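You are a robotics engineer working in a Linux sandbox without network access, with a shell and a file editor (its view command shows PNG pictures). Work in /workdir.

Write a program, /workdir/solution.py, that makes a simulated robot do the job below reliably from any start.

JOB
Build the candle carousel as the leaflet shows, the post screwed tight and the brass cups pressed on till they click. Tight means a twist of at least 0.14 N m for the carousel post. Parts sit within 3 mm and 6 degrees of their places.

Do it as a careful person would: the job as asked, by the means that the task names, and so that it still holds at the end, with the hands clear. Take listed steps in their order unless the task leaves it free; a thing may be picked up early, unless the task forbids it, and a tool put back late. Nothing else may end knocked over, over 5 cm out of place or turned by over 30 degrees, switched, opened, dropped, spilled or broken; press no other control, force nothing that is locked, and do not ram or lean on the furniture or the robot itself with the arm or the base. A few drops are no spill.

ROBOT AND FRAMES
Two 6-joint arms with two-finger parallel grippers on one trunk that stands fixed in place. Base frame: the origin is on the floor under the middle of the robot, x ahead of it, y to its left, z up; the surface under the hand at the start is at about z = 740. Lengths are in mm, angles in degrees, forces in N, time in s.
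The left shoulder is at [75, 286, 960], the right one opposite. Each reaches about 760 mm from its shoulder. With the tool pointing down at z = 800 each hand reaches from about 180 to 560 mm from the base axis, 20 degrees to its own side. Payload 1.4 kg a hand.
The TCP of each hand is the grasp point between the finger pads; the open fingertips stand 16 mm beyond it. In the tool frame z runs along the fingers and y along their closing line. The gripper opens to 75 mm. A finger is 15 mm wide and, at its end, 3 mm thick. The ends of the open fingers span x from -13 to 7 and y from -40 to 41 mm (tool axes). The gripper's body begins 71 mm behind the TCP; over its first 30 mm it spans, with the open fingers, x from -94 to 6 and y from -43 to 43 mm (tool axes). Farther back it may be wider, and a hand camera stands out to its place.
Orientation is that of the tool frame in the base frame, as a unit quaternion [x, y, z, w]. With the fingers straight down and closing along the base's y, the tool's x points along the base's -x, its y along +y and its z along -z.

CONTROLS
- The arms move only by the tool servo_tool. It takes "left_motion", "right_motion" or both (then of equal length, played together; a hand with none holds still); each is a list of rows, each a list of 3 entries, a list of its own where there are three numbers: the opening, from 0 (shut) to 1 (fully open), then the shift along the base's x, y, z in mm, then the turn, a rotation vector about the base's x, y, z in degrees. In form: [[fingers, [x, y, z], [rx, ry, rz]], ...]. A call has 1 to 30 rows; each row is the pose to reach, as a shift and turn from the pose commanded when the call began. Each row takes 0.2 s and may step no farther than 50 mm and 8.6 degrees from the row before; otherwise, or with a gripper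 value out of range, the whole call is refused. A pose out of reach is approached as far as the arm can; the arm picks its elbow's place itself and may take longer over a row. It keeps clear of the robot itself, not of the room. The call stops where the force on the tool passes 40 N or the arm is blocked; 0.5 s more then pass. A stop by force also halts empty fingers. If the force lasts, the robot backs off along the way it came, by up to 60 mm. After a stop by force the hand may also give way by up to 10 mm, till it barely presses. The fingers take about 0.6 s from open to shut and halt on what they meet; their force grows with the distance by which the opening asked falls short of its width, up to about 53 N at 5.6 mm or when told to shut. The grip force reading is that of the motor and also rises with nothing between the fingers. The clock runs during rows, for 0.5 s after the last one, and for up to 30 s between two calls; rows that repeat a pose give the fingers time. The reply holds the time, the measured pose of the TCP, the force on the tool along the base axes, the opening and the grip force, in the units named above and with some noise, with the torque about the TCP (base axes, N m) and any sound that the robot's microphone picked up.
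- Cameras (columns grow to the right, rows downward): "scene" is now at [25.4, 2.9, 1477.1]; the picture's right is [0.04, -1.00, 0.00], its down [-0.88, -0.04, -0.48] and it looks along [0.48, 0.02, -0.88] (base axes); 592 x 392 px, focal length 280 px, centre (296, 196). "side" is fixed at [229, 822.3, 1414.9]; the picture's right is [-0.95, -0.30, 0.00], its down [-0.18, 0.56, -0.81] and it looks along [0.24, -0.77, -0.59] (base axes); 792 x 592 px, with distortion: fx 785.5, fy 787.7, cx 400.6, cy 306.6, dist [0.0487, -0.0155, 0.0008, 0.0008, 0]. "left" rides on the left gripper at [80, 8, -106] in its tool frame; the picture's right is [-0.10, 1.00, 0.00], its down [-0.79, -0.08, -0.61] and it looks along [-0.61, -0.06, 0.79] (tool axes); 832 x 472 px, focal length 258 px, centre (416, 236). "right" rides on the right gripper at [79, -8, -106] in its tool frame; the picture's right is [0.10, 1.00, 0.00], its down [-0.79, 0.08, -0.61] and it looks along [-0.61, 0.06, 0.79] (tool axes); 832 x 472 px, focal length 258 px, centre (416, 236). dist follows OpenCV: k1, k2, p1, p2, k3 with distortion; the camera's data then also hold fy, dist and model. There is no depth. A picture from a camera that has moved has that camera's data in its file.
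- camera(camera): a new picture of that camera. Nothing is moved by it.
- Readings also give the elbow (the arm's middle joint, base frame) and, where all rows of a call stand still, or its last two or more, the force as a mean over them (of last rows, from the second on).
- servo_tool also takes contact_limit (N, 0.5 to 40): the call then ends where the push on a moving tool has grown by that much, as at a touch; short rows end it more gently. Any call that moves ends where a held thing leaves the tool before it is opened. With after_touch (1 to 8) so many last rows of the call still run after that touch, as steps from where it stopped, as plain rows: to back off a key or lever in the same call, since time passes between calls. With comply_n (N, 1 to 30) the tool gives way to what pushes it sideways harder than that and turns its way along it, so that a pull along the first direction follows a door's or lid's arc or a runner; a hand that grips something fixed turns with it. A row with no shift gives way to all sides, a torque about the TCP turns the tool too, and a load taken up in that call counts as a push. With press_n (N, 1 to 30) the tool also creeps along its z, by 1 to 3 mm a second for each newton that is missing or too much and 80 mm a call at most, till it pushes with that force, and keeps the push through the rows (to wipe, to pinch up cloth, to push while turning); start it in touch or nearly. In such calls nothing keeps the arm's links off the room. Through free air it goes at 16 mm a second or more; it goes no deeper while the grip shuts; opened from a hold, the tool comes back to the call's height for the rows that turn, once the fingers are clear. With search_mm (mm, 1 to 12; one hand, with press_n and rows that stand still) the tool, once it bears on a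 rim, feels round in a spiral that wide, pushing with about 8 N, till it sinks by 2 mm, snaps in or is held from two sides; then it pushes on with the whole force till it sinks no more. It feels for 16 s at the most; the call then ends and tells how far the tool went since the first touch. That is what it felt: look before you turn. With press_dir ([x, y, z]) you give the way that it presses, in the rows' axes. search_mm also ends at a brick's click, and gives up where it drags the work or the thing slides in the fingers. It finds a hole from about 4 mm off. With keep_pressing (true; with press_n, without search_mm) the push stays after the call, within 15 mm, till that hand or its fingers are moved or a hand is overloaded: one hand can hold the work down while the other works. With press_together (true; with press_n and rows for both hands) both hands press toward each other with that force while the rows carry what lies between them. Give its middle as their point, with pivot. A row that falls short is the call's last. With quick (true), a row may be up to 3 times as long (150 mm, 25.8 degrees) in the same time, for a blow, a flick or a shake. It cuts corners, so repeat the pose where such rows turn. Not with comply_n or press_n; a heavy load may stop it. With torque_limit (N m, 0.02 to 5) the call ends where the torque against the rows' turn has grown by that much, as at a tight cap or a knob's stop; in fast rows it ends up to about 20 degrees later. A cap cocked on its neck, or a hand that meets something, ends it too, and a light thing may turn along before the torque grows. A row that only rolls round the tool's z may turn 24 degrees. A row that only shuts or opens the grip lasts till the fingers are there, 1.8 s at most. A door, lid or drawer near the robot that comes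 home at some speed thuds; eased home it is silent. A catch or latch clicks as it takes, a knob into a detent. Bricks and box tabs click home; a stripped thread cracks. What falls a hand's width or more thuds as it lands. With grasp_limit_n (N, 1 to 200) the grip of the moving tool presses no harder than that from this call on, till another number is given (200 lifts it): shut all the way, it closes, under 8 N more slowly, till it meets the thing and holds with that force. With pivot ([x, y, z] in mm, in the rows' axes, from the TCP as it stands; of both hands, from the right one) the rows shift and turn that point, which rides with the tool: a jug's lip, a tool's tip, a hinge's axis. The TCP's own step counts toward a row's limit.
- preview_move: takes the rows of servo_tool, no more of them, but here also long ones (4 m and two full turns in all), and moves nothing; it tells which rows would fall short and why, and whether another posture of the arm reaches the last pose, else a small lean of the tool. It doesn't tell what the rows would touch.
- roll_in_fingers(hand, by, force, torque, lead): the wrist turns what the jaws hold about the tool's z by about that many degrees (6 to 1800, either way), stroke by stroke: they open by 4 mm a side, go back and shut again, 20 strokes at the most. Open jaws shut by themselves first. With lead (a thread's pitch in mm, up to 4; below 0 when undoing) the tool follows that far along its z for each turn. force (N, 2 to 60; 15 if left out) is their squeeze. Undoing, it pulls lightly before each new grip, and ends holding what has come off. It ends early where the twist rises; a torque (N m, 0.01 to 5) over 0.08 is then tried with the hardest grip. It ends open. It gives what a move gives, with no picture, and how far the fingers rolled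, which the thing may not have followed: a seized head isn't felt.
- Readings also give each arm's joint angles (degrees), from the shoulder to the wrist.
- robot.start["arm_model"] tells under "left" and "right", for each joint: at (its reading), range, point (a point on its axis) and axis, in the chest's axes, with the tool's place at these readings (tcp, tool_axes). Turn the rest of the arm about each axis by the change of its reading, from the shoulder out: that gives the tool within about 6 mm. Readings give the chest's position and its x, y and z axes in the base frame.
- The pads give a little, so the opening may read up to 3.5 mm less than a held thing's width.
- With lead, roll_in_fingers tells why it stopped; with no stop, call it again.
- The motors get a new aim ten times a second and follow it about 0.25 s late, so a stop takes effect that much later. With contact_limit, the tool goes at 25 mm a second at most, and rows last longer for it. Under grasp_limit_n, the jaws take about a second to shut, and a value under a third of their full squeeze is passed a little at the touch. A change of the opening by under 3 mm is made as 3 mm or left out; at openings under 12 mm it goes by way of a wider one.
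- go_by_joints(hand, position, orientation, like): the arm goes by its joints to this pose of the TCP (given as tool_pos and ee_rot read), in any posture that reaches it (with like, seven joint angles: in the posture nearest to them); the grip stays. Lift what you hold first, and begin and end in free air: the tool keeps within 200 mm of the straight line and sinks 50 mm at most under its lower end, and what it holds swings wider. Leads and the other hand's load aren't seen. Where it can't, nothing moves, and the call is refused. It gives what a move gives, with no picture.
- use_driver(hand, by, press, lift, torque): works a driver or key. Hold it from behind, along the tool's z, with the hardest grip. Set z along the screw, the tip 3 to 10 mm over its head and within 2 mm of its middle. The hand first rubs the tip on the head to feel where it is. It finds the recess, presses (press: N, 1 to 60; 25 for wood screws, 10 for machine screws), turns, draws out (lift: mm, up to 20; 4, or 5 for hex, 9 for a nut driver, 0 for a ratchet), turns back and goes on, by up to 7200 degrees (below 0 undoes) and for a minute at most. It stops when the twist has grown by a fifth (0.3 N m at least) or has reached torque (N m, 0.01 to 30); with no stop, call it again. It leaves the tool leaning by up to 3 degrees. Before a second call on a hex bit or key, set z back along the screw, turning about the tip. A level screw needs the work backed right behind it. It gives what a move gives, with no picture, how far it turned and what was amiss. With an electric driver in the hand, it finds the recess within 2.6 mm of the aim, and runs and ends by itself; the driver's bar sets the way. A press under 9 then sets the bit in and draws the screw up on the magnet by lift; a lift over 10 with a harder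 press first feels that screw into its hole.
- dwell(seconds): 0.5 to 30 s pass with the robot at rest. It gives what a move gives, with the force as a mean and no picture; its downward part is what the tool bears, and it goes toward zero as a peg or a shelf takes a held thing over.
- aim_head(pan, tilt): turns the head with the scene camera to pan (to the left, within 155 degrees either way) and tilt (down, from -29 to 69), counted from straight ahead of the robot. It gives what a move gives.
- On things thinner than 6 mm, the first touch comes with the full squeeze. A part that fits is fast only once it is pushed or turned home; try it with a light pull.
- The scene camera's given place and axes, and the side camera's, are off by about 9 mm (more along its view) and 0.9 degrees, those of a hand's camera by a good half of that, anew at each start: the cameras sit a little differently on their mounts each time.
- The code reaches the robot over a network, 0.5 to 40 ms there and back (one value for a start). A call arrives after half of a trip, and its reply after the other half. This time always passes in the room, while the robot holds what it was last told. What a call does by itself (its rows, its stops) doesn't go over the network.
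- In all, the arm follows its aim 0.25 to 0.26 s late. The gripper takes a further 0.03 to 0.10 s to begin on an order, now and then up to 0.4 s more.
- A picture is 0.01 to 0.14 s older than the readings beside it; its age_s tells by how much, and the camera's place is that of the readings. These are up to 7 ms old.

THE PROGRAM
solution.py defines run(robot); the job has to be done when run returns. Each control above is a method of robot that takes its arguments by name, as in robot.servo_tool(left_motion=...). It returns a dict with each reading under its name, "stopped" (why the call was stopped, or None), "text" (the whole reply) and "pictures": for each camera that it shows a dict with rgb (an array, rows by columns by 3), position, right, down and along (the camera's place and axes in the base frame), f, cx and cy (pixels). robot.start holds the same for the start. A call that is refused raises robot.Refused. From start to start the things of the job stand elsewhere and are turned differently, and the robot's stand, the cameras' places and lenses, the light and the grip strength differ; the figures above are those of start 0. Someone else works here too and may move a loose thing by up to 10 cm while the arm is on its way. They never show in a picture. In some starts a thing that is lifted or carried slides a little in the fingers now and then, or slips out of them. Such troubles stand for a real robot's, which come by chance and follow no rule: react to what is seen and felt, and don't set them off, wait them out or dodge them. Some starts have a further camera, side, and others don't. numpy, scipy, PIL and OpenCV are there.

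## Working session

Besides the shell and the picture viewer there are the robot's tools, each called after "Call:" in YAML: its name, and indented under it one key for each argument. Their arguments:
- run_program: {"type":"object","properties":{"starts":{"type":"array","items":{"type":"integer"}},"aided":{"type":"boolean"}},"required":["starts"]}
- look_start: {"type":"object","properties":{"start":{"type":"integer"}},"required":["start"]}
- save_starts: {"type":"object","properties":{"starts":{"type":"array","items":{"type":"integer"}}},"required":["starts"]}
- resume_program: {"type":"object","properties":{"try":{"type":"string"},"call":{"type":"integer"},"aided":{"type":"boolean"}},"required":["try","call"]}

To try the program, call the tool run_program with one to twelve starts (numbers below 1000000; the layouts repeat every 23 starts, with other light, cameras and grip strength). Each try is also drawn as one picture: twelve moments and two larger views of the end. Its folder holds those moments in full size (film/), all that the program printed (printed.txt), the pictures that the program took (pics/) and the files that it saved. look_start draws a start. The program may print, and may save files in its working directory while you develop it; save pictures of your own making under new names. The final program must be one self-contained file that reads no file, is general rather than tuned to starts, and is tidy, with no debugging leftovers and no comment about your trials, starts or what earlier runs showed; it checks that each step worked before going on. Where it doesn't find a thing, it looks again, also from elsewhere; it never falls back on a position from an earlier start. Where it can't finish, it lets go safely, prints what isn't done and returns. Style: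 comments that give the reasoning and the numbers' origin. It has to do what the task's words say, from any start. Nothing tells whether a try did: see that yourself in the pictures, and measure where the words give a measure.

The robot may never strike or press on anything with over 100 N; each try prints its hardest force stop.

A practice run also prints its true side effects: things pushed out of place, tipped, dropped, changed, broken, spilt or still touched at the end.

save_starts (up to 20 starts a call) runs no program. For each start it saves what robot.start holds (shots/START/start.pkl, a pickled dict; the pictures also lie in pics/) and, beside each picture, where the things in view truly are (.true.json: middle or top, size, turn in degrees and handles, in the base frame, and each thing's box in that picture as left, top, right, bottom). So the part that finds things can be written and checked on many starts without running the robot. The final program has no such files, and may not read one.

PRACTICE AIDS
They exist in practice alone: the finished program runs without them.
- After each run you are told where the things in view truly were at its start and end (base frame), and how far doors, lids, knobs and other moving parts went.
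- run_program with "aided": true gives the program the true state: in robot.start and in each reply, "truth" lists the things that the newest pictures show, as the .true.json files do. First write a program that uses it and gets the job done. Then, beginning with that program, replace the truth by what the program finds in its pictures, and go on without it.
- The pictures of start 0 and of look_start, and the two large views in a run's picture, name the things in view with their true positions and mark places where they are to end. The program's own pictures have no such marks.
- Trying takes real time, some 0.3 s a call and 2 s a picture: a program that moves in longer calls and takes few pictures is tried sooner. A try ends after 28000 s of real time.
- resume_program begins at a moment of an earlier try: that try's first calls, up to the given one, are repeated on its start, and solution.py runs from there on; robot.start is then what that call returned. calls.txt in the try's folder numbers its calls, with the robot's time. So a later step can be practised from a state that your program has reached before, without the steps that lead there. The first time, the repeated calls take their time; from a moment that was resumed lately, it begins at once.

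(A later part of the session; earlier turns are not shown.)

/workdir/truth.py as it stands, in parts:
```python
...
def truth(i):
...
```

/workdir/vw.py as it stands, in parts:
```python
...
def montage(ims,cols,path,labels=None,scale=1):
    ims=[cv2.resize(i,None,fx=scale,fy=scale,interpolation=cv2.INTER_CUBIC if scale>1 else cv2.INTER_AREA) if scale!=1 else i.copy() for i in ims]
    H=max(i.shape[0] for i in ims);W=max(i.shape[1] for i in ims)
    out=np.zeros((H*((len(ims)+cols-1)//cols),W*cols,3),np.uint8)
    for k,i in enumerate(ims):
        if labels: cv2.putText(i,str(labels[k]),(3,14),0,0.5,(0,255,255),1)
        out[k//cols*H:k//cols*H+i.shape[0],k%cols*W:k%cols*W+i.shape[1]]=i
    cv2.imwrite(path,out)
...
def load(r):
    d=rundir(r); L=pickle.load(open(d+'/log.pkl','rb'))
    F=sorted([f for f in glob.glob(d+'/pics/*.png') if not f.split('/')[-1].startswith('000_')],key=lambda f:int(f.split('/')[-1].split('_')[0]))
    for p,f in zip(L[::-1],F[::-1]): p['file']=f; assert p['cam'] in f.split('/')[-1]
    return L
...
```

```bash
cd /workdir; cat dev.py vw.py geo.py geo1.py geo2.py geo3.py
```

```text
import numpy as np, pickle, time
from scipy.spatial.transform import Rotation as Ro
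np.set_printoptions(precision=2,suppress=True,linewidth=160)
def rot(v): return Ro.from_rotvec(np.radians(v)).as_matrix()
def rv(R): return np.degrees(Ro.from_matrix(R).as_rotvec())
def Rx(a): return rot([a,0,0])
def Ry(a): return rot([0,a,0])
def Rz(a): return rot([0,0,a])
DOWN=np.diag([-1.,1,-1])
def tool(yaw=0,pitch=0,roll=0):
    "pitch>0: fingers lean away (forward)"
    return Rz(yaw)@Rx(roll)@Ry(-pitch)@DOWN
SIDE={'left':1,'right':-1}
def fk(h,q):
    s=SIDE[h]
    R=Rz(-s*q[0]); p=np.array([60,300*s,960.])+R@[20,0,0]
    R=R@Ry(q[1]); p=p+R@[0,0,264.05]
    R=R@Ry(q[2]-90); p=p+R@[245.05,0,60]
    R=R@Ry(q[3]); p=p+R@[74,0,0]
    R=R@Rz(s*(q[4]-90))@Rx(-s*q[5]); p=p+R@[166.3,0,-44.05]
    return p,R@np.array([[0,0,1],[0,1,0],[-1,0,0.]])
LO=np.array([-148,-88,2,-88,2,-118.]);HI=np.array([173,118,175,88,178,118.])
def ik(h,p,R,q=None):
    if q is None:
        s=SIDE[h]; a=np.degrees(np.arctan2(p[1]-300*s,p[0]-60)); y=np.degrees(np.arctan2(-R[1,0],-R[0,0]))
        q=np.array([-s*a,35,90,55,90,-s*((a-y+180)%360-180)])
    q=np.array(q,float)
    def e(q):
        a,B=fk(h,q); return np.r_[p-a,3*rv(R@B.T)]
    for i in range(40):
        r=e(q)
        if np.abs(r).max()<.01: break
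        J=np.array([(r-e(q+d*.01))/.01 for d in np.eye(6)]).T
        dq=np.linalg.solve(J.T@J+.01*np.eye(6),J.T@r); q+=dq*min(1,20/np.abs(dq).max())
    return q,(min((q-LO).min(),(HI-q).min()) if np.abs(r).max()<.1 else -99)
class Rob:
    def __init__(s,robot):
        s.r=robot; s.st=dict(robot.start); s.log=[]; s.g={h:min(1,s.st[h+'_gripper_width']/75) for h in SIDE}; s.n=0
    def up(s,r,name=''):
        s.n+=1
        s.st.update({k:v for k,v in r.items() if k!='pictures'}); return r
    def pose(s,h): return np.array(s.st[h+'_tool_pos']),Ro.from_quat(s.st[h+'_ee_rot']).as_matrix()
    def q(s,h): return np.array(s.st[h+'_joint angles'])[[0,1,3,4,5,6]]
    def servo(s,h,rows,**k):
        return s.up(s.r.servo_tool(**{h+'_motion':[[float(g),[float(x) for x in a],[float(x) for x in b]] for g,a,b in rows]},**k))
    def move(s,h,p=None,R=None,g=None,step=40,astep=8,**k):
        if g is not None: s.g[h]=g
        while True:
            p0,R0=s.pose(h)
            d=np.zeros(3) if p is None else np.array(p)-p0; w=np.zeros(3) if R is None else rv(R@R0.T)
            n=int(max(1,np.ceil(np.linalg.norm(d)/step),np.ceil(np.linalg.norm(w)/astep)))
            r=s.servo(h,[(s.g[h],d*i/n,w*i/n) for i in range(1,min(n,30)+1)],**k)
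            if r['stopped']: print('STOP',r['stopped'])
            if n<=30 or r['stopped']: return r
    def grip(s,h,g,**k):
        s.g[h]=g; return s.servo(h,[(g,[0,0,0],[0,0,0])]*2,**k)
    def pic(s,c,tag=''):
        r=s.r.camera(camera=c); s.n+=1
        p=dict(r['pictures'][c]); p['cam']=c; p['tag']=tag; p['n']=s.n
        if c in SIDE: p['q']=s.q(c); p['pose']=s.pose(c); p['w']=s.st[c+'_gripper_width']
        p['truth']=r.get('truth')
        s.log.append({k:v for k,v in p.items() if k!='rgb'}); return p
    def save(s): pickle.dump(s.log,open('log.pkl','wb'))
    def show(s,h,t=''):
        st=s.st; print(s.n,t,h,st['clock'],st[h+'_tool_pos'],'F',st[h+'_contact_force'],'M',st[h+'_moment'],'w',st[h+'_gripper_width'],st[h+'_gripper_force'],st['stopped'])
CAM={'left':(np.array([80,7.5,-106]),np.array([[-0.097,0.995,0],[-0.787,-0.076,-0.613],[-0.61,-0.06,0.79]]).T),
     'right':(np.array([80,-7.5,-106]),np.array([[0.097,0.995,0],[-0.787,0.076,-0.613],[-0.61,0.06,0.79]]).T)}
def look_pose(h,target,dist,R,up=20,side=0):
    "tool position so that the target shows `up` degrees above the picture's middle"
    c,C=CAM[h]; d=np.array([np.tan(np.radians(side)),-np.tan(np.radians(up)),1]); d/=np.linalg.norm(d)
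    return np.array(target)-R@(c+C@d*dist)
def chain(h,q):
    s=SIDE[h]; O=[];A=[]
    R=np.eye(3); p=np.array([60,300*s,960.])
    L=[[0,0,0],[20,0,0],[0,0,264.05],[245.05,0,60],[74,0,0],[0,0,0]]
    ax=np.array([[0,0,-s],[0,1,0],[0,1,0],[0,1,0],[0,0,s],[-s,0,0.]]); q0=[0,0,90,0,90,0]
    for i in range(6):
        p=p+R@L[i]; O.append(p);A.append(R@ax[i]); R=R@rot(ax[i]*(q[i]-q0[i]))
    return p+R@[166.3,0,-44.05],R@np.array([[0,0,1],[0,1,0],[-1,0,0.]]),np.array(O),np.array(A)
def grav(h,q):
    p,R,O,A=chain(h,q)
    M=[(1,(O[1]+O[2])/2,1.4),(2,(O[2]+O[3])/2,1.0),(3,(O[3]+O[4])/2,.45),(4,O[4]+R[:,2]*20,.4),(5,O[4]+R[:,2]*75+R[:,0]*8,.75)]
    return np.array([sum(np.cross(c-O[j],[0,0,-9.81e-3*m])@A[j] for k,c,m in M if k>=j) for j in range(6)])
OFF0={'left':([-0.06,-0.98,0.71,-0.33,1.43,0.9],[0,0.03,0.05,0.51,1.6,9.97]),'right':([-0.73,-1.33,3.54,-0.94,-1.19,-3.03],[0,0.05,-0.37,0.7,1.12,5.4])}
def cgo(b,h,p,R,fine=1,**k):
    q,m=ik(h,np.array(p,float),R)
    if m<1: print('unreachable',h,p,m,q); return False
    q=q-OFF0[h][0]-OFF0[h][1]*grav(h,q)
    for i in range(fine): b.move(h,*fk(h,q),**k)
    return True
import cv2,numpy as np,glob,pickle,json,sys
def montage(ims,cols,path,labels=None,scale=1):
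    ims=[cv2.resize(i,None,fx=scale,fy=scale,interpolation=cv2.INTER_CUBIC if scale>1 else cv2.INTER_AREA) if scale!=1 else i.copy() for i in ims]
    H=max(i.shape[0] for i in ims);W=max(i.shape[1] for i in ims)
    out=np.zeros((H*((len(ims)+cols-1)//cols),W*cols,3),np.uint8)
    for k,i in enumerate(ims):
        if labels: cv2.putText(i,str(labels[k]),(3,14),0,0.5,(0,255,255),1)
        out[k//cols*H:k//cols*H+i.shape[0],k%cols*W:k%cols*W+i.shape[1]]=i
    cv2.imwrite(path,out)
def rundir(r): return sorted(glob.glob(f'/workdir/runs/{int(r):03d}_*'))[0]
def load(r):
    d=rundir(r); L=pickle.load(open(d+'/log.pkl','rb'))
    F=sorted([f for f in glob.glob(d+'/pics/*.png') if not f.split('/')[-1].startswith('000_')],key=lambda f:int(f.split('/')[-1].split('_')[0]))
    for p,f in zip(L[::-1],F[::-1]): p['file']=f; assert p['cam'] in f.split('/')[-1]
    return L
def bgr(p): return cv2.imread(p['file'])
def camof(p): return np.array(p['position'],float),np.array([p['right'],p['down'],p['along']],float).T
def proj(p,X,cam=None):
    c,C=cam or camof(p); x=(np.atleast_2d(X)-c)@C
    return x[:,:2]/x[:,2:]*p['f']+[p['cx']-.5,p['cy']-.5]
def rect(p,im,cen,half,res,cam=None):
    g=np.arange(-half,half,res); X,Y=np.meshgrid(g,g)
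    P=np.stack([cen[0]-Y,cen[1]-X,cen[2]+0*X],-1).reshape(-1,3)
    uv=proj(p,P,cam).reshape(len(g),len(g),2).astype(np.float32)
    return cv2.remap(im,uv[...,0],uv[...,1],cv2.INTER_CUBIC)
import main
from main import *
import vw,pickle
np.set_printoptions(precision=2,suppress=True,linewidth=170)
def apply3(pose,points): return np.asarray(points,float)[...,:3]@pose[:3,:3].T+pose[:3,3]
main.apply=apply3
def mouth3(shot,shape,pose):
    points,outward=shape.mouths; world=apply3(pose,points)
    facing=unit(shot.eye[:3,3]-world)@pose[:3,2]>.25
    along=shot.project(apply3(pose,points[:,:3]+.1*np.cross(Z,outward)))-shot.project(world)
    return points[facing],unit(along[:,::-1]*[-1,1])[facing]
def edges3(shot,shape,pose,reach):
    sets=[(*silhouette(shot,shape,pose),shape.colour)] if shape.pieces else []
    if shape.mouths is not None: sets.append((*mouth3(shot,shape,pose),'shade'))
    F=[]
    for P,N,c in sets:
        if not len(P): continue
        uv=shot.project(apply3(pose,P)); s=shot.sees(uv)
        if s.any(): o,w=seek(shot,uv[s],N[s],c,reach); F.append((P[s],N[s],uv[s]+o[:,None]*N[s],w))
    return [np.concatenate(c) for c in zip(*F)] if F else None
def withjac(make,g):
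    A=make(g); Bs=[make(g+k*.01) for k in np.eye(len(g))]
    for i,S in enumerate(A):
        S.pieces=[np.hstack([p]+[(B[i].pieces[j]-p)/.01 for B in Bs]) for j,p in enumerate(S.pieces)]
        if S.mouths is not None: S.mouths=(np.hstack([S.mouths[0]]+[(B[i].mouths[0]-S.mouths[0])/.01 for B in Bs]),S.mouths[1])
    return A
def geofit(make,g,D,reaches,sg=1.5,skip=2):
    "D: list of [shots, pose, prior, spread]"
    g=np.array(g,float); g0=g.copy(); sg=np.ones(len(g))*sg
    for it,reach in enumerate(reaches):
        SS=withjac(make,g); H=np.diag(sg**-2.); B=(g0-g)/sg**2; keep=[]; rs=[]
        for d in D:
            Js=[];Rs=[];Ws=[]; about=d[1][:3,3]; sp=np.array(d[3],float)
            for sh in d[0]:
              for S in SS:
                e=edges3(sh,S,d[1],reach)
                if e is None: continue
                m,J=edge_equations(sh,d[1],e,about); Jg=np.einsum('ngk,nk->ng',e[0][:,3:].reshape(len(m),-1,3),J[:,:3]@d[1][:3,:3])
                Js.append(np.c_[J,Jg]);Rs.append(m);Ws.append(e[3]/(1+(m/(reach/2.5))**2)**2/.5)
            J=np.vstack(Js);m=np.hstack(Rs);w=np.hstack(Ws); A=J.T*w@J; b=-J.T@(w*m); A[:6,:6]+=np.diag(sp**-2.); b[:6]+=gap(d[2],d[1])/sp**2
            Ai=inv(A[:6,:6]); H+=A[6:,6:]-A[6:,:6]@Ai@A[:6,6:]; B+=b[6:]-A[6:,:6]@Ai@b[:6]; keep.append((Ai,A[:6,6:],b[:6])); rs.append(np.median(np.abs(m[w>0])))
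        dg=np.linalg.solve(H,B)*(it>=skip); g=g+dg
        for d,(Ai,A,b) in zip(D,keep): d[1]=twist(Ai@(b-A@dg),d[1][:3,3])@d[1]
    print('res %.2f max %.2f'%(np.median(rs),np.max(rs)),g,'\n   +-',np.sqrt(np.diag(inv(H))))
    return g
def overlay(sh,shapes,pose,zoom=None,size=420,flip=True):
    P=[edges3(sh,S,pose,2) for S in shapes]; uv=np.vstack([sh.project(apply3(pose,e[0])) for e in P if e is not None])
    c=(uv.min(0)+uv.max(0))/2; z=zoom or size/((uv.max(0)-uv.min(0)).max()+16); s=-z if flip else z
    M=np.array([[s,0,size/2-s*c[0]],[0,s,size/2-s*c[1]]]); im=cv2.warpAffine(np.ascontiguousarray(sh.raw[...,::-1]),M,(size,size),flags=cv2.INTER_CUBIC)
    for u in uv@M[:,:2].T+M[:,2]: im[max(0,int(u[1])):int(u[1])+2,max(0,int(u[0])):int(u[0])+2]=(255,255,0)
    return im
from main import *
import vw,pickle
np.set_printoptions(precision=2,suppress=True,linewidth=170)
P=dict(f=257.8,cx=416,cy=236)
def mount(s):
    C=np.array([[-0.097*s,0.995,0],[-0.787,-0.0765*s,-0.613],[-0.61,-0.0595*s,0.79]]).T; U,_,V=np.linalg.svd(C); T=shift([79.8,7.6*s,-106.1]); T[:3,:3]=U@V; return T
def fingers(g,w):
    # stations along the finger: z, near x, far x, thickness
    st=[(16,g[0],g[1],g[2]),(12,g[3],g[4],g[5]),(0,g[6],g[7],g[8]),(-12,g[6],g[9],g[10]),(-30,g[6],g[11],g[12]),(-55,g[6],g[13],g[14])]
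    out=[]
    for s in (-1,1):
        R=[np.array([[n,s*w/2,z],[f,s*w/2,z],[n,s*(w/2+t),z],[f,s*(w/2+min(t,3+t*.2)),z]]) for z,n,f,t in st]
        out+=[np.vstack(R[:3]),np.vstack(R[2:4]),np.vstack(R[3:5]),np.vstack(R[4:6])]
    return Shape('dark',out)
g=np.array([4,-6,2.5,6.5,-9,3.2,6.5,-17,6,-24,9,-36,22,-52,36.])
D=[]
for i in range(23):
    s=pickle.load(open(f'shots/{i}/start.pkl','rb'))
    for h,sg in (('left',1),('right',-1)):
        sh=Shot(s['pictures'][h],mount(sg)); sh.hidden[290:]=1; D.append([[(sh,75.)],np.eye(4)])
L=[p for p in vw.load(4) if p['tag']=='grip']
for h,sg in (('left',1),('right',-1)):
    S=[(Shot(dict(p,rgb=vw.bgr(p)[...,::-1]),mount(sg)),p['w']) for p in L if p['cam']==h and p['w']>10]
    for sh,_ in S: sh.hidden[290:]=1
    D.append([S,np.eye(4)])
def bary(shape,pts): # points as mixtures of corners, so that they follow the parameters
    C=shape.corners; W=np.zeros((len(pts),len(C))); o=0; best=np.full(len(pts),1e9)
    for pc in shape.pieces:
        I,J=np.triu_indices(len(pc),1); d=pc[J]-pc[I]; t=np.clip(((pts[:,None]-pc[I])*d).sum(2)/np.maximum((d*d).sum(1),1e-9),0,1); e=norm(pc[I]+t[...,None]*d-pts[:,None]); k=e.argmin(1); r=np.arange(len(pts)); b=e[r,k]<best-1e-7
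        W[b]=0; W[r[b],o+I[k[b]]]=1-t[r,k][b]; W[r[b],o+J[k[b]]]+=t[r,k][b]; best=np.minimum(best,e[r,k]); o+=len(pc)
    return W
if __name__=='__main__':
  sp=np.array([3,3,3,.35,.35,.35]); eye0=np.array([80,0,-106.])
  for it,reach in enumerate([14,10,7,5,4,3,3,2,2,2]):
    H=np.eye(len(g))/2**2; B=np.zeros(len(g)); keep=[]; rs=[]
    for d in D:
        Js=[];Rs=[];Ws=[]
        for sh,w in d[0]:
            F=fingers(g,w); e=find_edges(sh,F,d[1],reach); W=bary(F,e[0]); m,J=edge_equations(sh,d[1],e,eye0)
            Jg=np.array([((W@(fingers(g+k*.01,w).corners-F.corners))@d[1][:3,:3].T*J[:,:3]).sum(1)/.01 for k in np.eye(len(g))]).T
            Js.append(np.c_[J,Jg]);Rs.append(m);Ws.append(e[3]/(1+(m/(reach/2.5))**2)**2/.5)
        J=np.vstack(Js);m=np.hstack(Rs);w=np.hstack(Ws); A=J.T*w@J; b=-J.T@(w*m); A[:6,:6]+=np.diag(sp**-2.); b[:6]-=gap(d[1],np.eye(4),eye0)/sp**2
        Ai=inv(A[:6,:6]); H+=A[6:,6:]-A[6:,:6]@Ai@A[:6,6:]; B+=b[6:]-A[6:,:6]@Ai@b[:6]; keep.append((Ai,A[:6,6:],b[:6])); rs.append(np.median(np.abs(m)))
    dg=np.linalg.solve(H,B)*(it>1); g=g+dg
    for d,(Ai,A,b) in zip(D,keep): d[1]=twist(Ai@(b-A@dg),eye0)@d[1]
    print(reach,np.median(rs),np.max(rs),g)
  M=np.array([gap(d[1],np.eye(4),eye0) for d in D]); print(M.mean(0),M.std(0),np.abs(M).max(0)); print(M[[0,1,-2,-1]])
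  ims=[]
  for d in (D[3],D[-1],D[10]):
    sh,w=d[0][0]; e=find_edges(sh,fingers(g,w),d[1],2); im=cv2.resize(sh.raw[170:310,270:560,::-1],None,fx=4,fy=4,interpolation=cv2.INTER_CUBIC)
    for u in sh.project(apply(d[1],e[0])): cv2.circle(im,tuple(np.round((u-[270,170])*4+1.5).astype(int)),1,(0,255,0),-1)
    ims.append(im)
  vw.montage(ims[:2],1,'v/a.png')
from geo import *
from geo1 import fingers,mount
GF=np.array([6.51,-3.94,2.79,5.61,-7.87,3.44,6.8,-18.2,5.43,-25.39,7.77,-33.27,15.43,-52.,25.79])
def base(g):
    zt,ch,rh,Rh,Rp,rp,hp=g
    return [Shape('brown',[lathe((100,0),(100,zt-ch),(100-ch,zt),count=96)],round_mouths(rh,zt,[polar(Rh,45+90*k) for k in range(4)]))]+[Shape('brass',[lathe((rp,zt),(rp,zt+hp-1),(rp-1,zt+hp),count=16,centre=polar(Rp,90*k))]) for k in range(4)]
if __name__=='__main__':
    D=[];F=fingers(GF,75);P=pickle.load(open('v/poses4.pkl','rb'))
    for p,c,C in P:
        e=shift(c);e[:3,:3]=C; raw=vw.bgr(p)[...,::-1]
        sh=Shot(dict(p,rgb=raw),mount(1 if p['cam']=='left' else -1)); m=sh.mask(F,shift([-2.5,-1.2,6.6] if p['cam']=='left' else [-1.5,6.1,6.8]),4); sh.hidden[:]=m; sh.hidden[300:]=1; sh.eye=e
        T=shift([450,-5,740]); D.append([[sh],T,T,[20,20,20,5,5,5]])
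    g=geofit(base,[18,2,8.8,55,80,4,6],D,[3,3,2,2,2,2,2,2],skip=1)
    pickle.dump([(p,inv(d[1])@d[0][0].eye,Fit(d[0],base(g)[0],d[1],[20]*6,(2,2)).information,[edges3(d[0][0],S,d[1],2) for S in base(g)]) for d,(p,_,_) in zip(D,P)],open('v/poses4b.pkl','wb'))
    vw.montage([overlay(D[i][0][0],base(g),D[i][1],size=700) for i in (1,31)],2,'v/a.png')
from geo import *
from geo1 import fingers,mount
from geo2 import GF
import dev
MT={'left':[-2.6,-1.2,6.6,-.3,-.6,0],'right':[-1.5,6.1,6.8,.47,.1,-.35]}
def shot5(p):
    h=p['cam']; M=inv(twist(np.array(MT[h]),np.array([80,0,-106.])))@mount(dev.SIDE[h])
    q=p['q']; q=q+dev.OFF0[h][0]+dev.OFF0[h][1]*dev.grav(h,q); t,R=dev.fk(h,q); T=shift(t); T[:3,:3]=R
    sh=Shot(dict(p,rgb=vw.bgr(p)[...,::-1]),T@M); sh.hidden[:]=sh.mask(fingers(GF,p['w']),T,3); sh.hidden[330:]=1; sh.tool=T; return sh
def base(g):
    zt,ch,cw,rh,Rh,Rp,rp,hp,hs,rs=g
    return [Shape('brown',[lathe((100,0),(100,zt-ch),(100-cw,zt),count=96)],round_mouths(rh,zt,[polar(Rh,45+90*k) for k in range(4)]))]+[Shape('brass',[lathe((rp,zt),(rp,zt+hp-1.2),(rp-1.2,zt+hp),count=24,centre=polar(Rp,90*k))]) for k in range(4)]
if __name__=='__main__':
    L=vw.load(5); T=shift([450,-5,740]); D=[[[shot5(p)],T,T,[5,5,5,1,1,1]] for p in L if p['tag']=='base']
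    g=geofit(base,[18,3,3,8.8,55,80,4,6,16,4],D,[14,10,7,5,3,3,2,2,2,2,2,2],skip=4)
    for d in D: print(gap(d[1],T))
    ims=[]
    for d in D:
        sh=d[0][0]; im=cv2.resize(np.ascontiguousarray(sh.raw[30:240,230:630,::-1]),None,fx=3,fy=3,interpolation=cv2.INTER_CUBIC)
        for S in base(g):
            e=edges3(sh,S,d[1],2)
            if e is None: continue
            for u in sh.project(apply3(d[1],e[0])): cv2.circle(im,tuple(np.round((u-[230,30])*3+1).astype(int)),1,(255,255,0),-1)
        for u in sh.project(apply3(d[1],np.vstack([circle(100-g[2],g[0],90),circle(100,g[0]-g[1],90),circle(3,34,12),circle(4,g[0],12)]))): cv2.circle(im,tuple(np.round((u-[230,30])*3+1).astype(int)),1,(0,255,0),-1)
        ims.append(im[::-1,::-1])
    vw.montage([ims[0],ims[2]],1,'v/a.png')
```

```bash
cd /workdir; cat geo4.py solution.py truth.py build.py fit0.py fit1.py; ls runs/005_start0 runs/005_start0/pics | head -70; python -c "
import truth,json
for t in truth.truth(0): print(t)
"
```

```text
from geo3 import *
def base(g):
    zb,rb,ch,cw,rh,zh,Rh,Rp,rp,hp=g; zt=20
    return [Shape('brown',[lathe((rb,0),(100,zb),(100,zt-ch),(100-cw,zt),count=96)],round_mouths(rh,zh,[polar(Rh,45+90*k) for k in range(4)]))]+[Shape('brass',[lathe((rp,zt),(rp,zt+hp-1.2),(rp-1.2,zt+hp),count=24,centre=polar(Rp,90*k))]) for k in range(4)]
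L=vw.load(5); T=shift([450,-5,740]); D=[[[shot5(p)],T,T,[5,5,5,1,1,1]] for p in L if p['tag']=='base']
g0=[2,98,3,3,8.4,19,55,78,4,6.5]
g=geofit(base,g0,D,[14,10,7,5,5,4,3,3,2,2,2,2,2,2],skip=3,sg=[.01,.01,.01,1,1,.01,1,1,1,1])
for d in D: print(gap(d[1],T))
E=[]
for p,e,_,_ in pickle.load(open('v/poses4b.pkl','rb')):
    sh=shot5(p); sh.eye=T@e; E.append([[sh],T,T,[20]*6])
g=geofit(lambda g:base(g)[:1],g0,E,[3,3,2,2,2,2,2,2],skip=1,sg=[1,1,.01,.01,1,1,1,1,1,1])
g=geofit(lambda g:base(g)[:1],g0,E,[3,3,2,2,2,2,2,2],skip=1,sg=[1,1,1,1,1,1,1,1,1,1])
pickle.dump([(p,inv(d[1])@d[0][0].eye,Fit(d[0],base(g)[0],d[1],[20]*6,(2,2)).information) for d,(p,_,_,_) in zip(E,pickle.load(open('v/poses4b.pkl','rb')))],open('v/poses4c.pkl','wb'))
# side views of the round parts, unrolled along their tangent generators
ims=[]
def side(sh,T,H,R,k=8):
    c=apply3(inv(T),sh.eye[:3,3]); d=norm(c[:2]); a0=np.arctan2(c[1],c[0]); r,z=np.meshgrid(np.arange(-R,R,1/k),np.arange(H,-8,-1/k)); a=a0+np.sign(r)*np.arccos(np.abs(r)/d)
    im=sample(np.ascontiguousarray(sh.raw[...,::-1]),sh.project(apply3(T,np.stack([np.abs(r)*np.cos(a),np.abs(r)*np.sin(a),z],-1))))
    for zz in range(0,H,10): cv2.line(im,(0,(H-zz)*k),(20,(H-zz)*k),(0,255,255)); cv2.putText(im,str(zz),(20,(H-zz)*k+4),0,.4,(0,255,255))
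    for rr in range(-R//5*5+5,R,5): im[::6,(rr+R)*k]=(0,255,255)
    return im
B=pickle.load(open('v/poses4c.pkl','rb'))
S=[shot5(p) for p in L]
for i in (9,18,31,32,33): ims.append(side(S[i],shift([495,-144,740]),160,22,5))
ims.append(side(S[18],shift([557,-210,746]),160,22,5)); ims.append(side(S[16],shift([297,-108,740]),80,22,8))
vw.montage(ims,7,'v/a.png')
import sys; sys.path.insert(0,'/workdir')
from dev import *
def run(robot):
  b=Rob(robot)
  try:
    park={'left':[230,400,960],'right':[230,-400,960]}
    b.move('left',park['left'],tool()); b.move('right',park['right'],tool())
    def close(h,tg,yaw,pitch,dist,up,tag,zs=900,side=0):
        R=tool(yaw,pitch); p=look_pose(h,tg,dist,R,up,side); print(tag,p,p+R@CAM[h][0])
        if ik(h,p,R)[1]<1: print('skip'); return
        cgo(b,h,[p[0],p[1],zs],R); cgo(b,h,p,R,2); b.pic(h,tag); cgo(b,h,[p[0],p[1],zs],R)
    h='left'
    for yaw,pitch in [(-100,25),(-40,25),(30,25),(85,25),(0,0)]: close(h,[290,250,750],yaw,pitch,95,28 if pitch else 33,'vane',860)
    close(h,[422,332,765],-10,20,80,30,'hub',870); close(h,[422,332,760],-20,42,80,15,'hub',870)
    close(h,[450,75,760],-50,35,75,25,'base'); close(h,[410,30,760],-35,40,80,15,'base'); close(h,[370,-5,760],-40,40,65,22,'base')
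    def show(h,o,tag):
        s=SIDE[h]
        cgo(b,h,[400,s*60,960],tool(-s*45,30)); b.pic(h,tag+'held')
        R=tool(s*55,35); cgo(b,o,[330,-s*330,960],R)
        tg=np.array([400,s*20,960]); cgo(b,h,tg,tool(-s*70,80))
        R=tool(s*45,55); p=look_pose(o,tg,190,R,15,-s*-0+ s*40); print('show',p); cgo(b,o,p,R); b.pic(o,tag+'under'); b.pic(h,tag+'held')
        cgo(b,o,[330,-s*330,960],R); cgo(b,h,[400,s*60,960],tool(-s*45,30))
    def pick(h,o,p,yaw,pitch,tag,F=20,g=.6):
        R=tool(yaw,pitch); b.g[h]=g
        cgo(b,h,[p[0],p[1],940],R); cgo(b,h,np.array(p)+[0,0,40],R); b.pic(h,tag+'pre'); cgo(b,h,p,R,2); b.pic(h,tag+'at')
        b.grip(h,0,grasp_limit_n=F); b.show(h,tag); b.pic(h,tag+'grip'); P,Rr=b.pose(h)
        cgo(b,h,[p[0],p[1],950],R); show(h,o,tag); b.show(h,tag)
        cgo(b,h,[p[0],p[1],950],R); b.move(h,P+[0,0,40],Rr); b.move(h,P+[0,0,10],Rr); b.move(h,P,Rr); b.grip(h,g); cgo(b,h,[p[0],p[1],940],R)
    pick('left','right',[422,332,762],5,15,'hub',g=1)
    cgo(b,'left',park['left'],tool(-30,20))
    h='right'
    close(h,[297,-108,768],100,35,90,20,'tree'); close(h,[348,-177,755],60,20,85,30,'cup')
    close(h,[495,-144,850],20,40,90,10,'posttop',940)
    pick(h,'left',[348,-177,760],30,20,'cup'); pick(h,'left',[297,-108,765],60,20,'tree',F=10); pick(h,'left',[495,-144,820],25,20,'post'); pick(h,'left',[528,-295,800],-19,20,'candle',F=10,g=.4)
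  finally: b.save()
import json,glob
def truth(i):
    seen={}
    for f in glob.glob(f'/workdir/shots/{i}/pics/*.true.json'):
        d=json.load(open(f))
        for k,v in d.items():
            if isinstance(v,list):
                for t in v:
                    seen[(t['name'],tuple(t.get('centre',t.get('top',[]))))]=t
    return sorted(seen.values(),key=lambda t:t['name'])
import glob,sys
src=''.join(open(f).read() for f in sorted(glob.glob('/workdir/src/*.py')))
open('/workdir/main.py','w').write(src)
from vw import *
from dev import *
from scipy.optimize import least_squares
from scipy.ndimage import gaussian_filter1d
def samp(F,uv): 
    uv=uv.astype(np.float32); return cv2.remap(F,uv[...,0],uv[...,1],cv2.INTER_CUBIC,borderMode=cv2.BORDER_REPLICATE)
def search(F,uv,n,L):
    s=np.arange(-L-2,L+2.01,.5); t=n[:,::-1]*[1,-1]
    pr=sum(samp(F,uv[:,None]+s[None,:,None]*n[:,None]+k*t[:,None]) for k in (-.8,0,.8))/3
    g=-gaussian_filter1d(pr,1.4,axis=1,order=1)*2
    k=np.argmax(g[:,4:-4],1)+4; i=np.arange(len(k)); a,b,c=g[i,k-1],g[i,k],g[i,k+1]
    d=np.clip(.5*(a-c)/np.minimum(a-2*b+c,-1e-9),-1,1)
    ok=(b>=a)&(b>=c)&(uv[:,0]>3)&(uv[:,1]>3)&(uv[:,0]<F.shape[1]-4)&(uv[:,1]<F.shape[0]-4)
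    return s[k]+.5*d,b*ok
def basemodel(G,c):
    zt,Rr,rh,Rh,Rb=G
    a=np.radians(np.arange(0,360,4.)); u=np.stack([np.cos(a),np.sin(a),0*a],1)
    far=((c-u*Rr)*u).sum(1)<0
    return far,u
def basepts(G,far):
    zt,Rr,rh,Rh,Rb=G
    a=np.radians(np.arange(0,360,4.)); u=np.stack([np.cos(a),np.sin(a),0*a],1)
    X=[np.where(far[:,None],u*Rr+[0,0,zt],u*Rb)];N=[u];K=[0*a]
    a=np.radians(np.arange(0,360,18.)); u=np.stack([np.cos(a),np.sin(a),0*a],1)
    for k in range(4):
        X.append(Rz(45+90*k)@[Rh,0,zt]+u*rh);N.append(u);K.append(0*a+1)
    return np.vstack(X),np.vstack(N),np.hstack(K)
def mv(cam,x): # rotate about the origin
    Q=rot(x[3:]); return Q@cam[0]+x[:3],Q@cam[1]
def fitbase(p,G,cen):
    im=bgr(p); f=im.astype(np.float32); F=[f[...,2]-f[...,0],-f[...,2]]
    c,C=camof(p); cam=(c-cen,C)
    r=rect(p,im,[0,0,G[0]],150,1,cam).astype(np.float32)
    d=np.log(r[...,2]+10); d=cv2.GaussianBlur(d,(0,0),9)-cv2.GaussianBlur(d,(0,0),4); d*= (r[...,2]>r[...,0]*1.1)
    w=(r[...,2]>r[...,0]*1.2).astype(np.float32)-(r[...,0]>r[...,2]*1.2)
    k=cv2.circle(-np.ones((221,221),np.float32),(110,110),100,1,-1); sc=cv2.matchTemplate(w,k,cv2.TM_CCORR); y,x=np.unravel_index(sc.argmax(),sc.shape)
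    best=max((sum(d[int(y+110+dy-55*np.cos(np.radians(t+45+90*k))),int(x+110+dx-55*np.sin(np.radians(t+45+90*k)))] for k in range(4)),t,dx,dy) for t in range(-14,15,2) for dx in range(-10,11,2) for dy in range(-10,11,2))
    o=np.array([40-y-best[3],40-x-best[2],0.]); Q=Rz(-best[1]); cam=(Q@(cam[0]-o),Q@cam[1])
    for L in (6,4,3,2,2):
        far,_=basemodel(G,cam[0]); X,N,K=basepts(G,far)
        uv=proj(p,X,cam); t=proj(p,X+np.cross([0,0,1],N)*.1,cam)-uv; n=t[:,::-1]*[1,-1]; n/=np.linalg.norm(n,axis=1)[:,None]
        n*=np.sign(((proj(p,X+N*.1,cam)-uv)*n).sum(1))[:,None]
        d=np.zeros(len(X));s=d.copy()
        for k in (0,1): d[K==k],s[K==k]=search(F[k],uv[K==k],n[K==k],L)
        inside=samp(F[0],(uv-n*(3-6*K)[:,None])[None])[0]
        ok=(s>4)&(inside>8); e=uv+n*d[:,None]
        res=lambda x:((proj(p,X,mv(cam,x))-e)*n).sum(1)[ok]
        S=least_squares(res,np.zeros(6),loss='cauchy',f_scale=L/6); cam=mv(cam,S.x)
    return cam,(far,e,n,ok),np.median(np.abs(S.fun))
if __name__=='__main__':
    B=[p for p in load(4) if p['tag']=='base']; cen=np.array([450,-5,740.])
    G=np.array([18,100,9,55,100.]); 
    for it in range(3):
        out=[fitbase(p,G,cen) for p in B]
        good=[i for i,o in enumerate(out) if o[2]<.4]
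        print(np.array([o[2] for o in out]))
        # geometry with the poses eliminated
        A=[];b=[]
        for i in good:
            cam,(far,e,n,ok),_=out[i]
            f=lambda x:((proj(B[i],basepts(G+x[6:],far)[0],mv(cam,x[:6]))-e)*n).sum(1)[ok]
            r=f(np.zeros(11)); J=np.array([(f(d*.01)-r)/.01 for d in np.eye(11)]).T; w=1/np.sqrt(1+(r/.3)**2); J*=w[:,None]; r=r*w
            Pp=np.eye(len(r))-J[:,:6]@np.linalg.pinv(J[:,:6]); A.append(Pp@J[:,[6,8,9,10]]); b.append(Pp@r)
        G[[0,2,3,4]]-=np.linalg.lstsq(np.vstack(A),np.hstack(b),rcond=None)[0]; print(G)
    pickle.dump([(B[i],out[i][0][0]+cen,out[i][0][1]) for i in good],open('v/poses4.pkl','wb'))
    ims=[]
    for i in (1,2,31,35):
        cam,(far,e,n,ok),_=out[i]; uv=proj(B[i],basepts(G,far)[0],cam); x0,y0=np.maximum(uv.mean(0).astype(int)-120,0)
        im=cv2.resize(bgr(B[i])[y0:y0+240,x0:x0+240],None,fx=3,fy=3,interpolation=cv2.INTER_CUBIC)
        for u in uv: cv2.circle(im,tuple(np.round((u-[x0,y0])*3+1).astype(int)),1,(0,255,0),-1)
        ims.append(im)
    montage(ims[1:3],2,'v/a.png')
from fit0 import *
B=[p for p in load(4) if p['tag']=='base']; cen=np.array([450,-5,740.])
G=np.array([18.2,100,8.8,54.75,100.])
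try: out=pickle.load(open('v/out4.pkl','rb'))
except: out=[fitbase(p,G,cen) for p in B]; pickle.dump(out,open('v/out4.pkl','wb'))
def chain(h,q,geo=None):
    s=SIDE[h]; O=[];A=[]; g=np.zeros((6,6)) if geo is None else geo
    R=np.eye(3); p=np.array([60,300*s,960.])
    L=[[0,0,0],[20,0,0],[0,0,264.05],[245.05,0,60],[74,0,0],[0,0,0]]
    ax=np.array([[0,0,-s],[0,1,0],[0,1,0],[0,1,0],[0,0,s],[-s,0,0.]]); q0=[0,0,90,0,90,0]
    for i in range(6):
        p=p+R@(L[i]+g[i,:3]); R=R@rot(g[i,3:]); O.append(p);A.append(R@ax[i]); R=R@rot(ax[i]*(q[i]-q0[i]))
    return p+R@[166.3,0,-44.05],R@np.array([[0,0,1],[0,1,0],[-1,0,0.]]),np.array(O),np.array(A)
def grav(h,q):
    p,R,O,A=chain(h,q)
    M=[(1,(O[1]+O[2])/2,1.4),(2,(O[2]+O[3])/2,1.0),(3,(O[3]+O[4])/2,.45),(4,O[4]+R[:,2]*20,.4),(5,O[4]+R[:,2]*75+R[:,0]*8,.75)]
    return np.array([sum(np.cross(c-O[j],[0,0,-9.81e-3*m])@A[j] for k,c,m in M if k>=j) for j in range(6)])
for h in SIDE:
    I=[i for i,p in enumerate(B) if p['cam']==h]; Q=np.array([B[i]['q'] for i in I]); T=np.array([grav(h,q) for q in Q]); D=np.sign(np.diff(Q,axis=0,prepend=Q[:1]))
    print(h,'torque',T.mean(0),T.std(0))
    def cams(x):
        o=[]
        for k,i in enumerate(I):
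            p,R,_,_=chain(h,Q[k]+x[:6]+x[15:21]*T[k]+x[21:27]*D[k]+x[27:33]*np.tanh(T[k]/.05),x[33:69].reshape(6,6))
            p0,R0,_,_=chain(h,Q[k]); c,C=camof(B[i]); c=R0.T@(c-p0); C=R0.T@C
            c=p+R@(c+x[6:9]); C=R@rot(x[9:12])@C
            o.append((Rz(x[14])@(c-cen-[x[12],x[13],0]),Rz(x[14])@C))
        return o
    sig=np.r_[[3]*6,[3]*3,[.4]*3,.4,.4,.4,[1]*6,[.5]*6,[.5]*6,([1]*3+[.3]*3)*6]
    PTS={i:basepts(G,out[i][1][0])[0] for i in I}
    for name,idx in [('offsets',range(15)),('+sag',range(21)),('+sag+dir',range(27)),('+sag+play',list(range(21))+list(range(27,33))),('+sag+geo',list(range(21))+list(range(33,69))),('all',range(69))]:
        idx=list(idx)
        def full(y): x=np.zeros(69); x[idx]=y; return x
        def res(y):
            return np.hstack([((proj(B[i],PTS[i],c)-out[i][1][1])*out[i][1][2]).sum(1)[out[i][1][3]]/3 for i,c in zip(I,cams(full(y)))]+[.3*y/sig[idx]])
        S=least_squares(res,np.zeros(len(idx)),loss='soft_l1',f_scale=.3,max_nfev=15); x=full(S.x)
        e=np.array([np.r_[(c[1].T@c[0]-out[i][0][1].T@out[i][0][0]),rv(c[1]@out[i][0][1].T)] for i,c in zip(I,cams(x))])
        print(name,'med px %.2f'%(3*np.median(np.abs(S.fun))),'rms',e.std(0)); print('    off',x[:6],'cam',x[6:12],'base',x[12:15],'sag',x[15:21],'dir',x[21:27],'play',x[27:33])
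runs/005_start0:
calls.txt
film
film.png
log.pkl
pics
printed.txt
solution.py

runs/005_start0/pics:
000_left.json
000_left.png
000_right.json
000_right.png
000_scene.json
000_scene.png
000_side.json
000_side.png
007_left.json
007_left.png
013_left.json
013_left.png
019_left.json
019_left.png
025_left.json
025_left.png
031_left.json
031_left.png
037_left.json
037_left.png
043_left.json
043_left.png
049_left.json
049_left.png
055_left.json
055_left.png
060_left.json
060_left.png
065_left.json
065_left.png
069_left.json
069_left.png
071_left.json
071_left.png
075_left.json
075_left.png
080_right.json
080_right.png
081_left.json
081_left.png
097_right.json
097_right.png
103_right.json
103_right.png
109_right.json
109_right.png
113_right.json
113_right.png
117_right.json
117_right.png
119_right.json
119_right.png
122_right.json
122_right.png
127_left.json
127_left.png
128_right.json
128_right.png
141_right.json
141_right.png
{'name': 'carousel base', 'centre': [450.0, -5.0, 757.0], 'size': [200.0, 200.0, 34.0], 'yaw': -90.0, 'tilt': 0, 'foot_top_z': [740.0, 774.0], 'box': [314, 179, 433, 277]}
{'name': 'red taper candle', 'centre': [557.0, -210.0, 785.0], 'size': [14.0, 14.0, 78.0], 'yaw': -109.0, 'tilt': 0, 'foot_top_z': [746.0, 824.0]}
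{'name': 'red taper candle', 'centre': [543.0, -253.0, 785.0], 'size': [14.0, 14.0, 78.0], 'yaw': -109.0, 'tilt': 0, 'foot_top_z': [746.0, 824.0], 'box': [241, 282, 262, 312]}
{'name': 'red taper candle', 'centre': [528.0, -295.0, 785.0], 'size': [14.0, 14.0, 78.0], 'yaw': -109.0, 'tilt': 0, 'foot_top_z': [746.0, 824.0], 'box': [213, 278, 237, 309]}
{'name': 'red taper candle', 'centre': [513.0, -338.0, 785.0], 'size': [14.0, 14.0, 78.0], 'yaw': -109.0, 'tilt': 0, 'foot_top_z': [746.0, 824.0], 'box': [184, 275, 212, 305]}
{'name': 'rotor hub', 'centre': [422.0, 332.0, 755.0], 'size': [56.0, 56.0, 31.0], 'yaw': -119.0, 'tilt': 0, 'foot_top_z': [740.0, 771.0], 'box': [557, 186, 602, 224]}
{'name': 'rotor vane', 'centre': [468.0, 157.0, 746.0], 'size': [100.0, 34.0, 30.0], 'yaw': -61.0, 'tilt': 32, 'foot_top_z': [717.0, 776.0], 'box': [440, 226, 481, 249]}
{'name': 'rotor vane', 'centre': [612.0, 233.0, 750.0], 'size': [100.0, 34.0, 30.0], 'yaw': 79.0, 'tilt': 80, 'foot_top_z': [726.0, 775.0], 'box': [476, 277, 489, 287]}
{'name': 'rotor vane', 'centre': [264.0, 71.0, 750.0], 'size': [100.0, 34.0, 30.0], 'yaw': 62.0, 'tilt': 80, 'foot_top_z': [726.0, 775.0], 'box': [368, 89, 446, 138]}
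{'name': 'rotor vane', 'centre': [290.0, 250.0, 750.0], 'size': [100.0, 34.0, 30.0], 'yaw': 170.0, 'tilt': 80, 'foot_top_z': [726.0, 775.0], 'box': [521, 77, 570, 159]}
{'name': 'rotor vane', 'centre': [623.0, 94.0, 750.0], 'size': [100.0, 34.0, 30.0], 'yaw': -125.0, 'tilt': 80, 'foot_top_z': [726.0, 775.0], 'box': [412, 287, 457, 302]}
{'name': 'rotor vane', 'centre': [577.0, 379.0, 750.0], 'size': [100.0, 34.0, 30.0], 'yaw': 65.0, 'tilt': 80, 'foot_top_z': [726.0, 775.0], 'box': [552, 255, 599, 282]}
{'name': 'wax fir tree', 'centre': [638.0, -260.0, 768.0], 'size': [29.0, 29.0, 56.0], 'yaw': -90.0, 'tilt': 0, 'foot_top_z': [740.0, 796.0]}
{'name': 'wax fir tree', 'centre': [297.0, -108.0, 768.0], 'size': [29.0, 29.0, 56.0], 'yaw': -113.0, 'tilt': 0, 'foot_top_z': [740.0, 796.0], 'box': [265, 142, 292, 168]}
{'name': 'wax fir tree', 'centre': [343.0, -280.0, 768.0], 'size': [29.0, 29.0, 56.0], 'yaw': -18.0, 'tilt': 0, 'foot_top_z': [740.0, 796.0], 'box': [159, 184, 194, 210]}
{'name': 'wax fir tree', 'centre': [286.0, -190.0, 768.0], 'size': [29.0, 29.0, 56.0], 'yaw': 25.0, 'tilt': 0, 'foot_top_z': [740.0, 796.0], 'box': [197, 140, 231, 166]}
```

View /workdir/start0/pics/000_side.png

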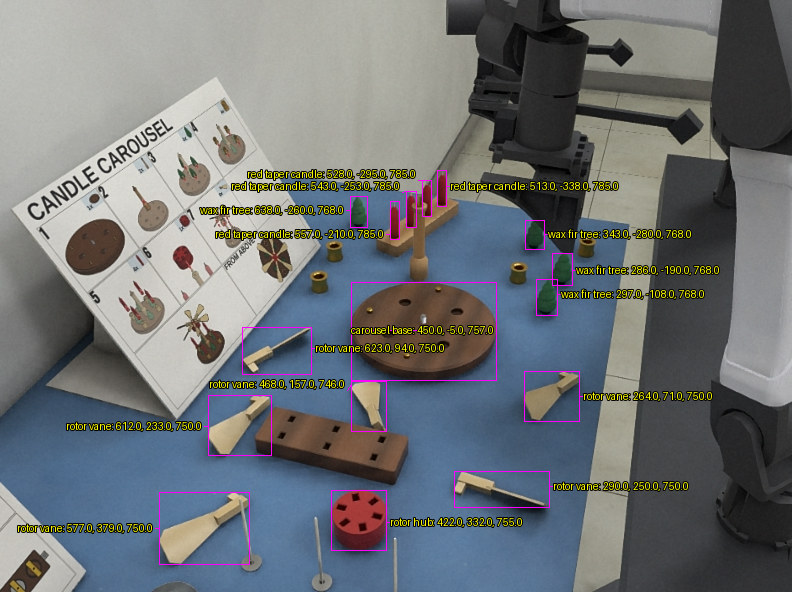

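```bash
cd /workdir; export OMP_NUM_THREADS=1; cat > t.py <<'E'
from geo3 import *
L=vw.load(5)
for i,p in enumerate(L): print(i,p['cam'],p['tag'],p['w'],end='; ')
ims=[vw.bgr(L[i])[0:300,216:616][::-1,::-1] for i in (0,1,2,3,4,5)]
vw.montage(ims,3,'v/a.png',scale=1.5)
E
python t.py
```

```text
0 left vane 75.1; 1 left vane 75.1; 2 left vane 75.1; 3 left vane 75.1; 4 left vane 74.9; 5 left hub 75.1; 6 left hub 75.1; 7 left base 75.1; 8 left base 75.1; 9 left base 75.1; 10 left hubpre 75.1; 11 left hubat 75.1; 12 left hubgrip 55.4; 13 left hubheld 55.4; 14 right hubunder 75.1; 15 left hubheld 55.4; 16 right tree 75.1; 17 right cup 75.1; 18 right posttop 75.1; 19 right cuppre 45.0; 20 right cupat 45.0; 21 right cupgrip 22.9; 22 right cupheld 22.9; 23 left cupunder 75.1; 24 right cupheld 22.9; 25 right treepre 44.8; 26 right treeat 44.8; 27 right treegrip 27.0; 28 right treeheld 27.0; 29 left treeunder 75.1; 30 right treeheld 27.0; 31 right postpre 45.0; 32 right postat 45.0; 33 right postgrip 16.0; 34 right postheld 16.0; 35 left postunder 75.1; 36 right postheld 16.0; 37 right candlepre 30.1; 38 right candleat 30.1; 39 right candlegrip 13.3; 40 right candleheld 13.3; 41 left candleunder 75.1; 42 right candleheld 13.3; 
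```

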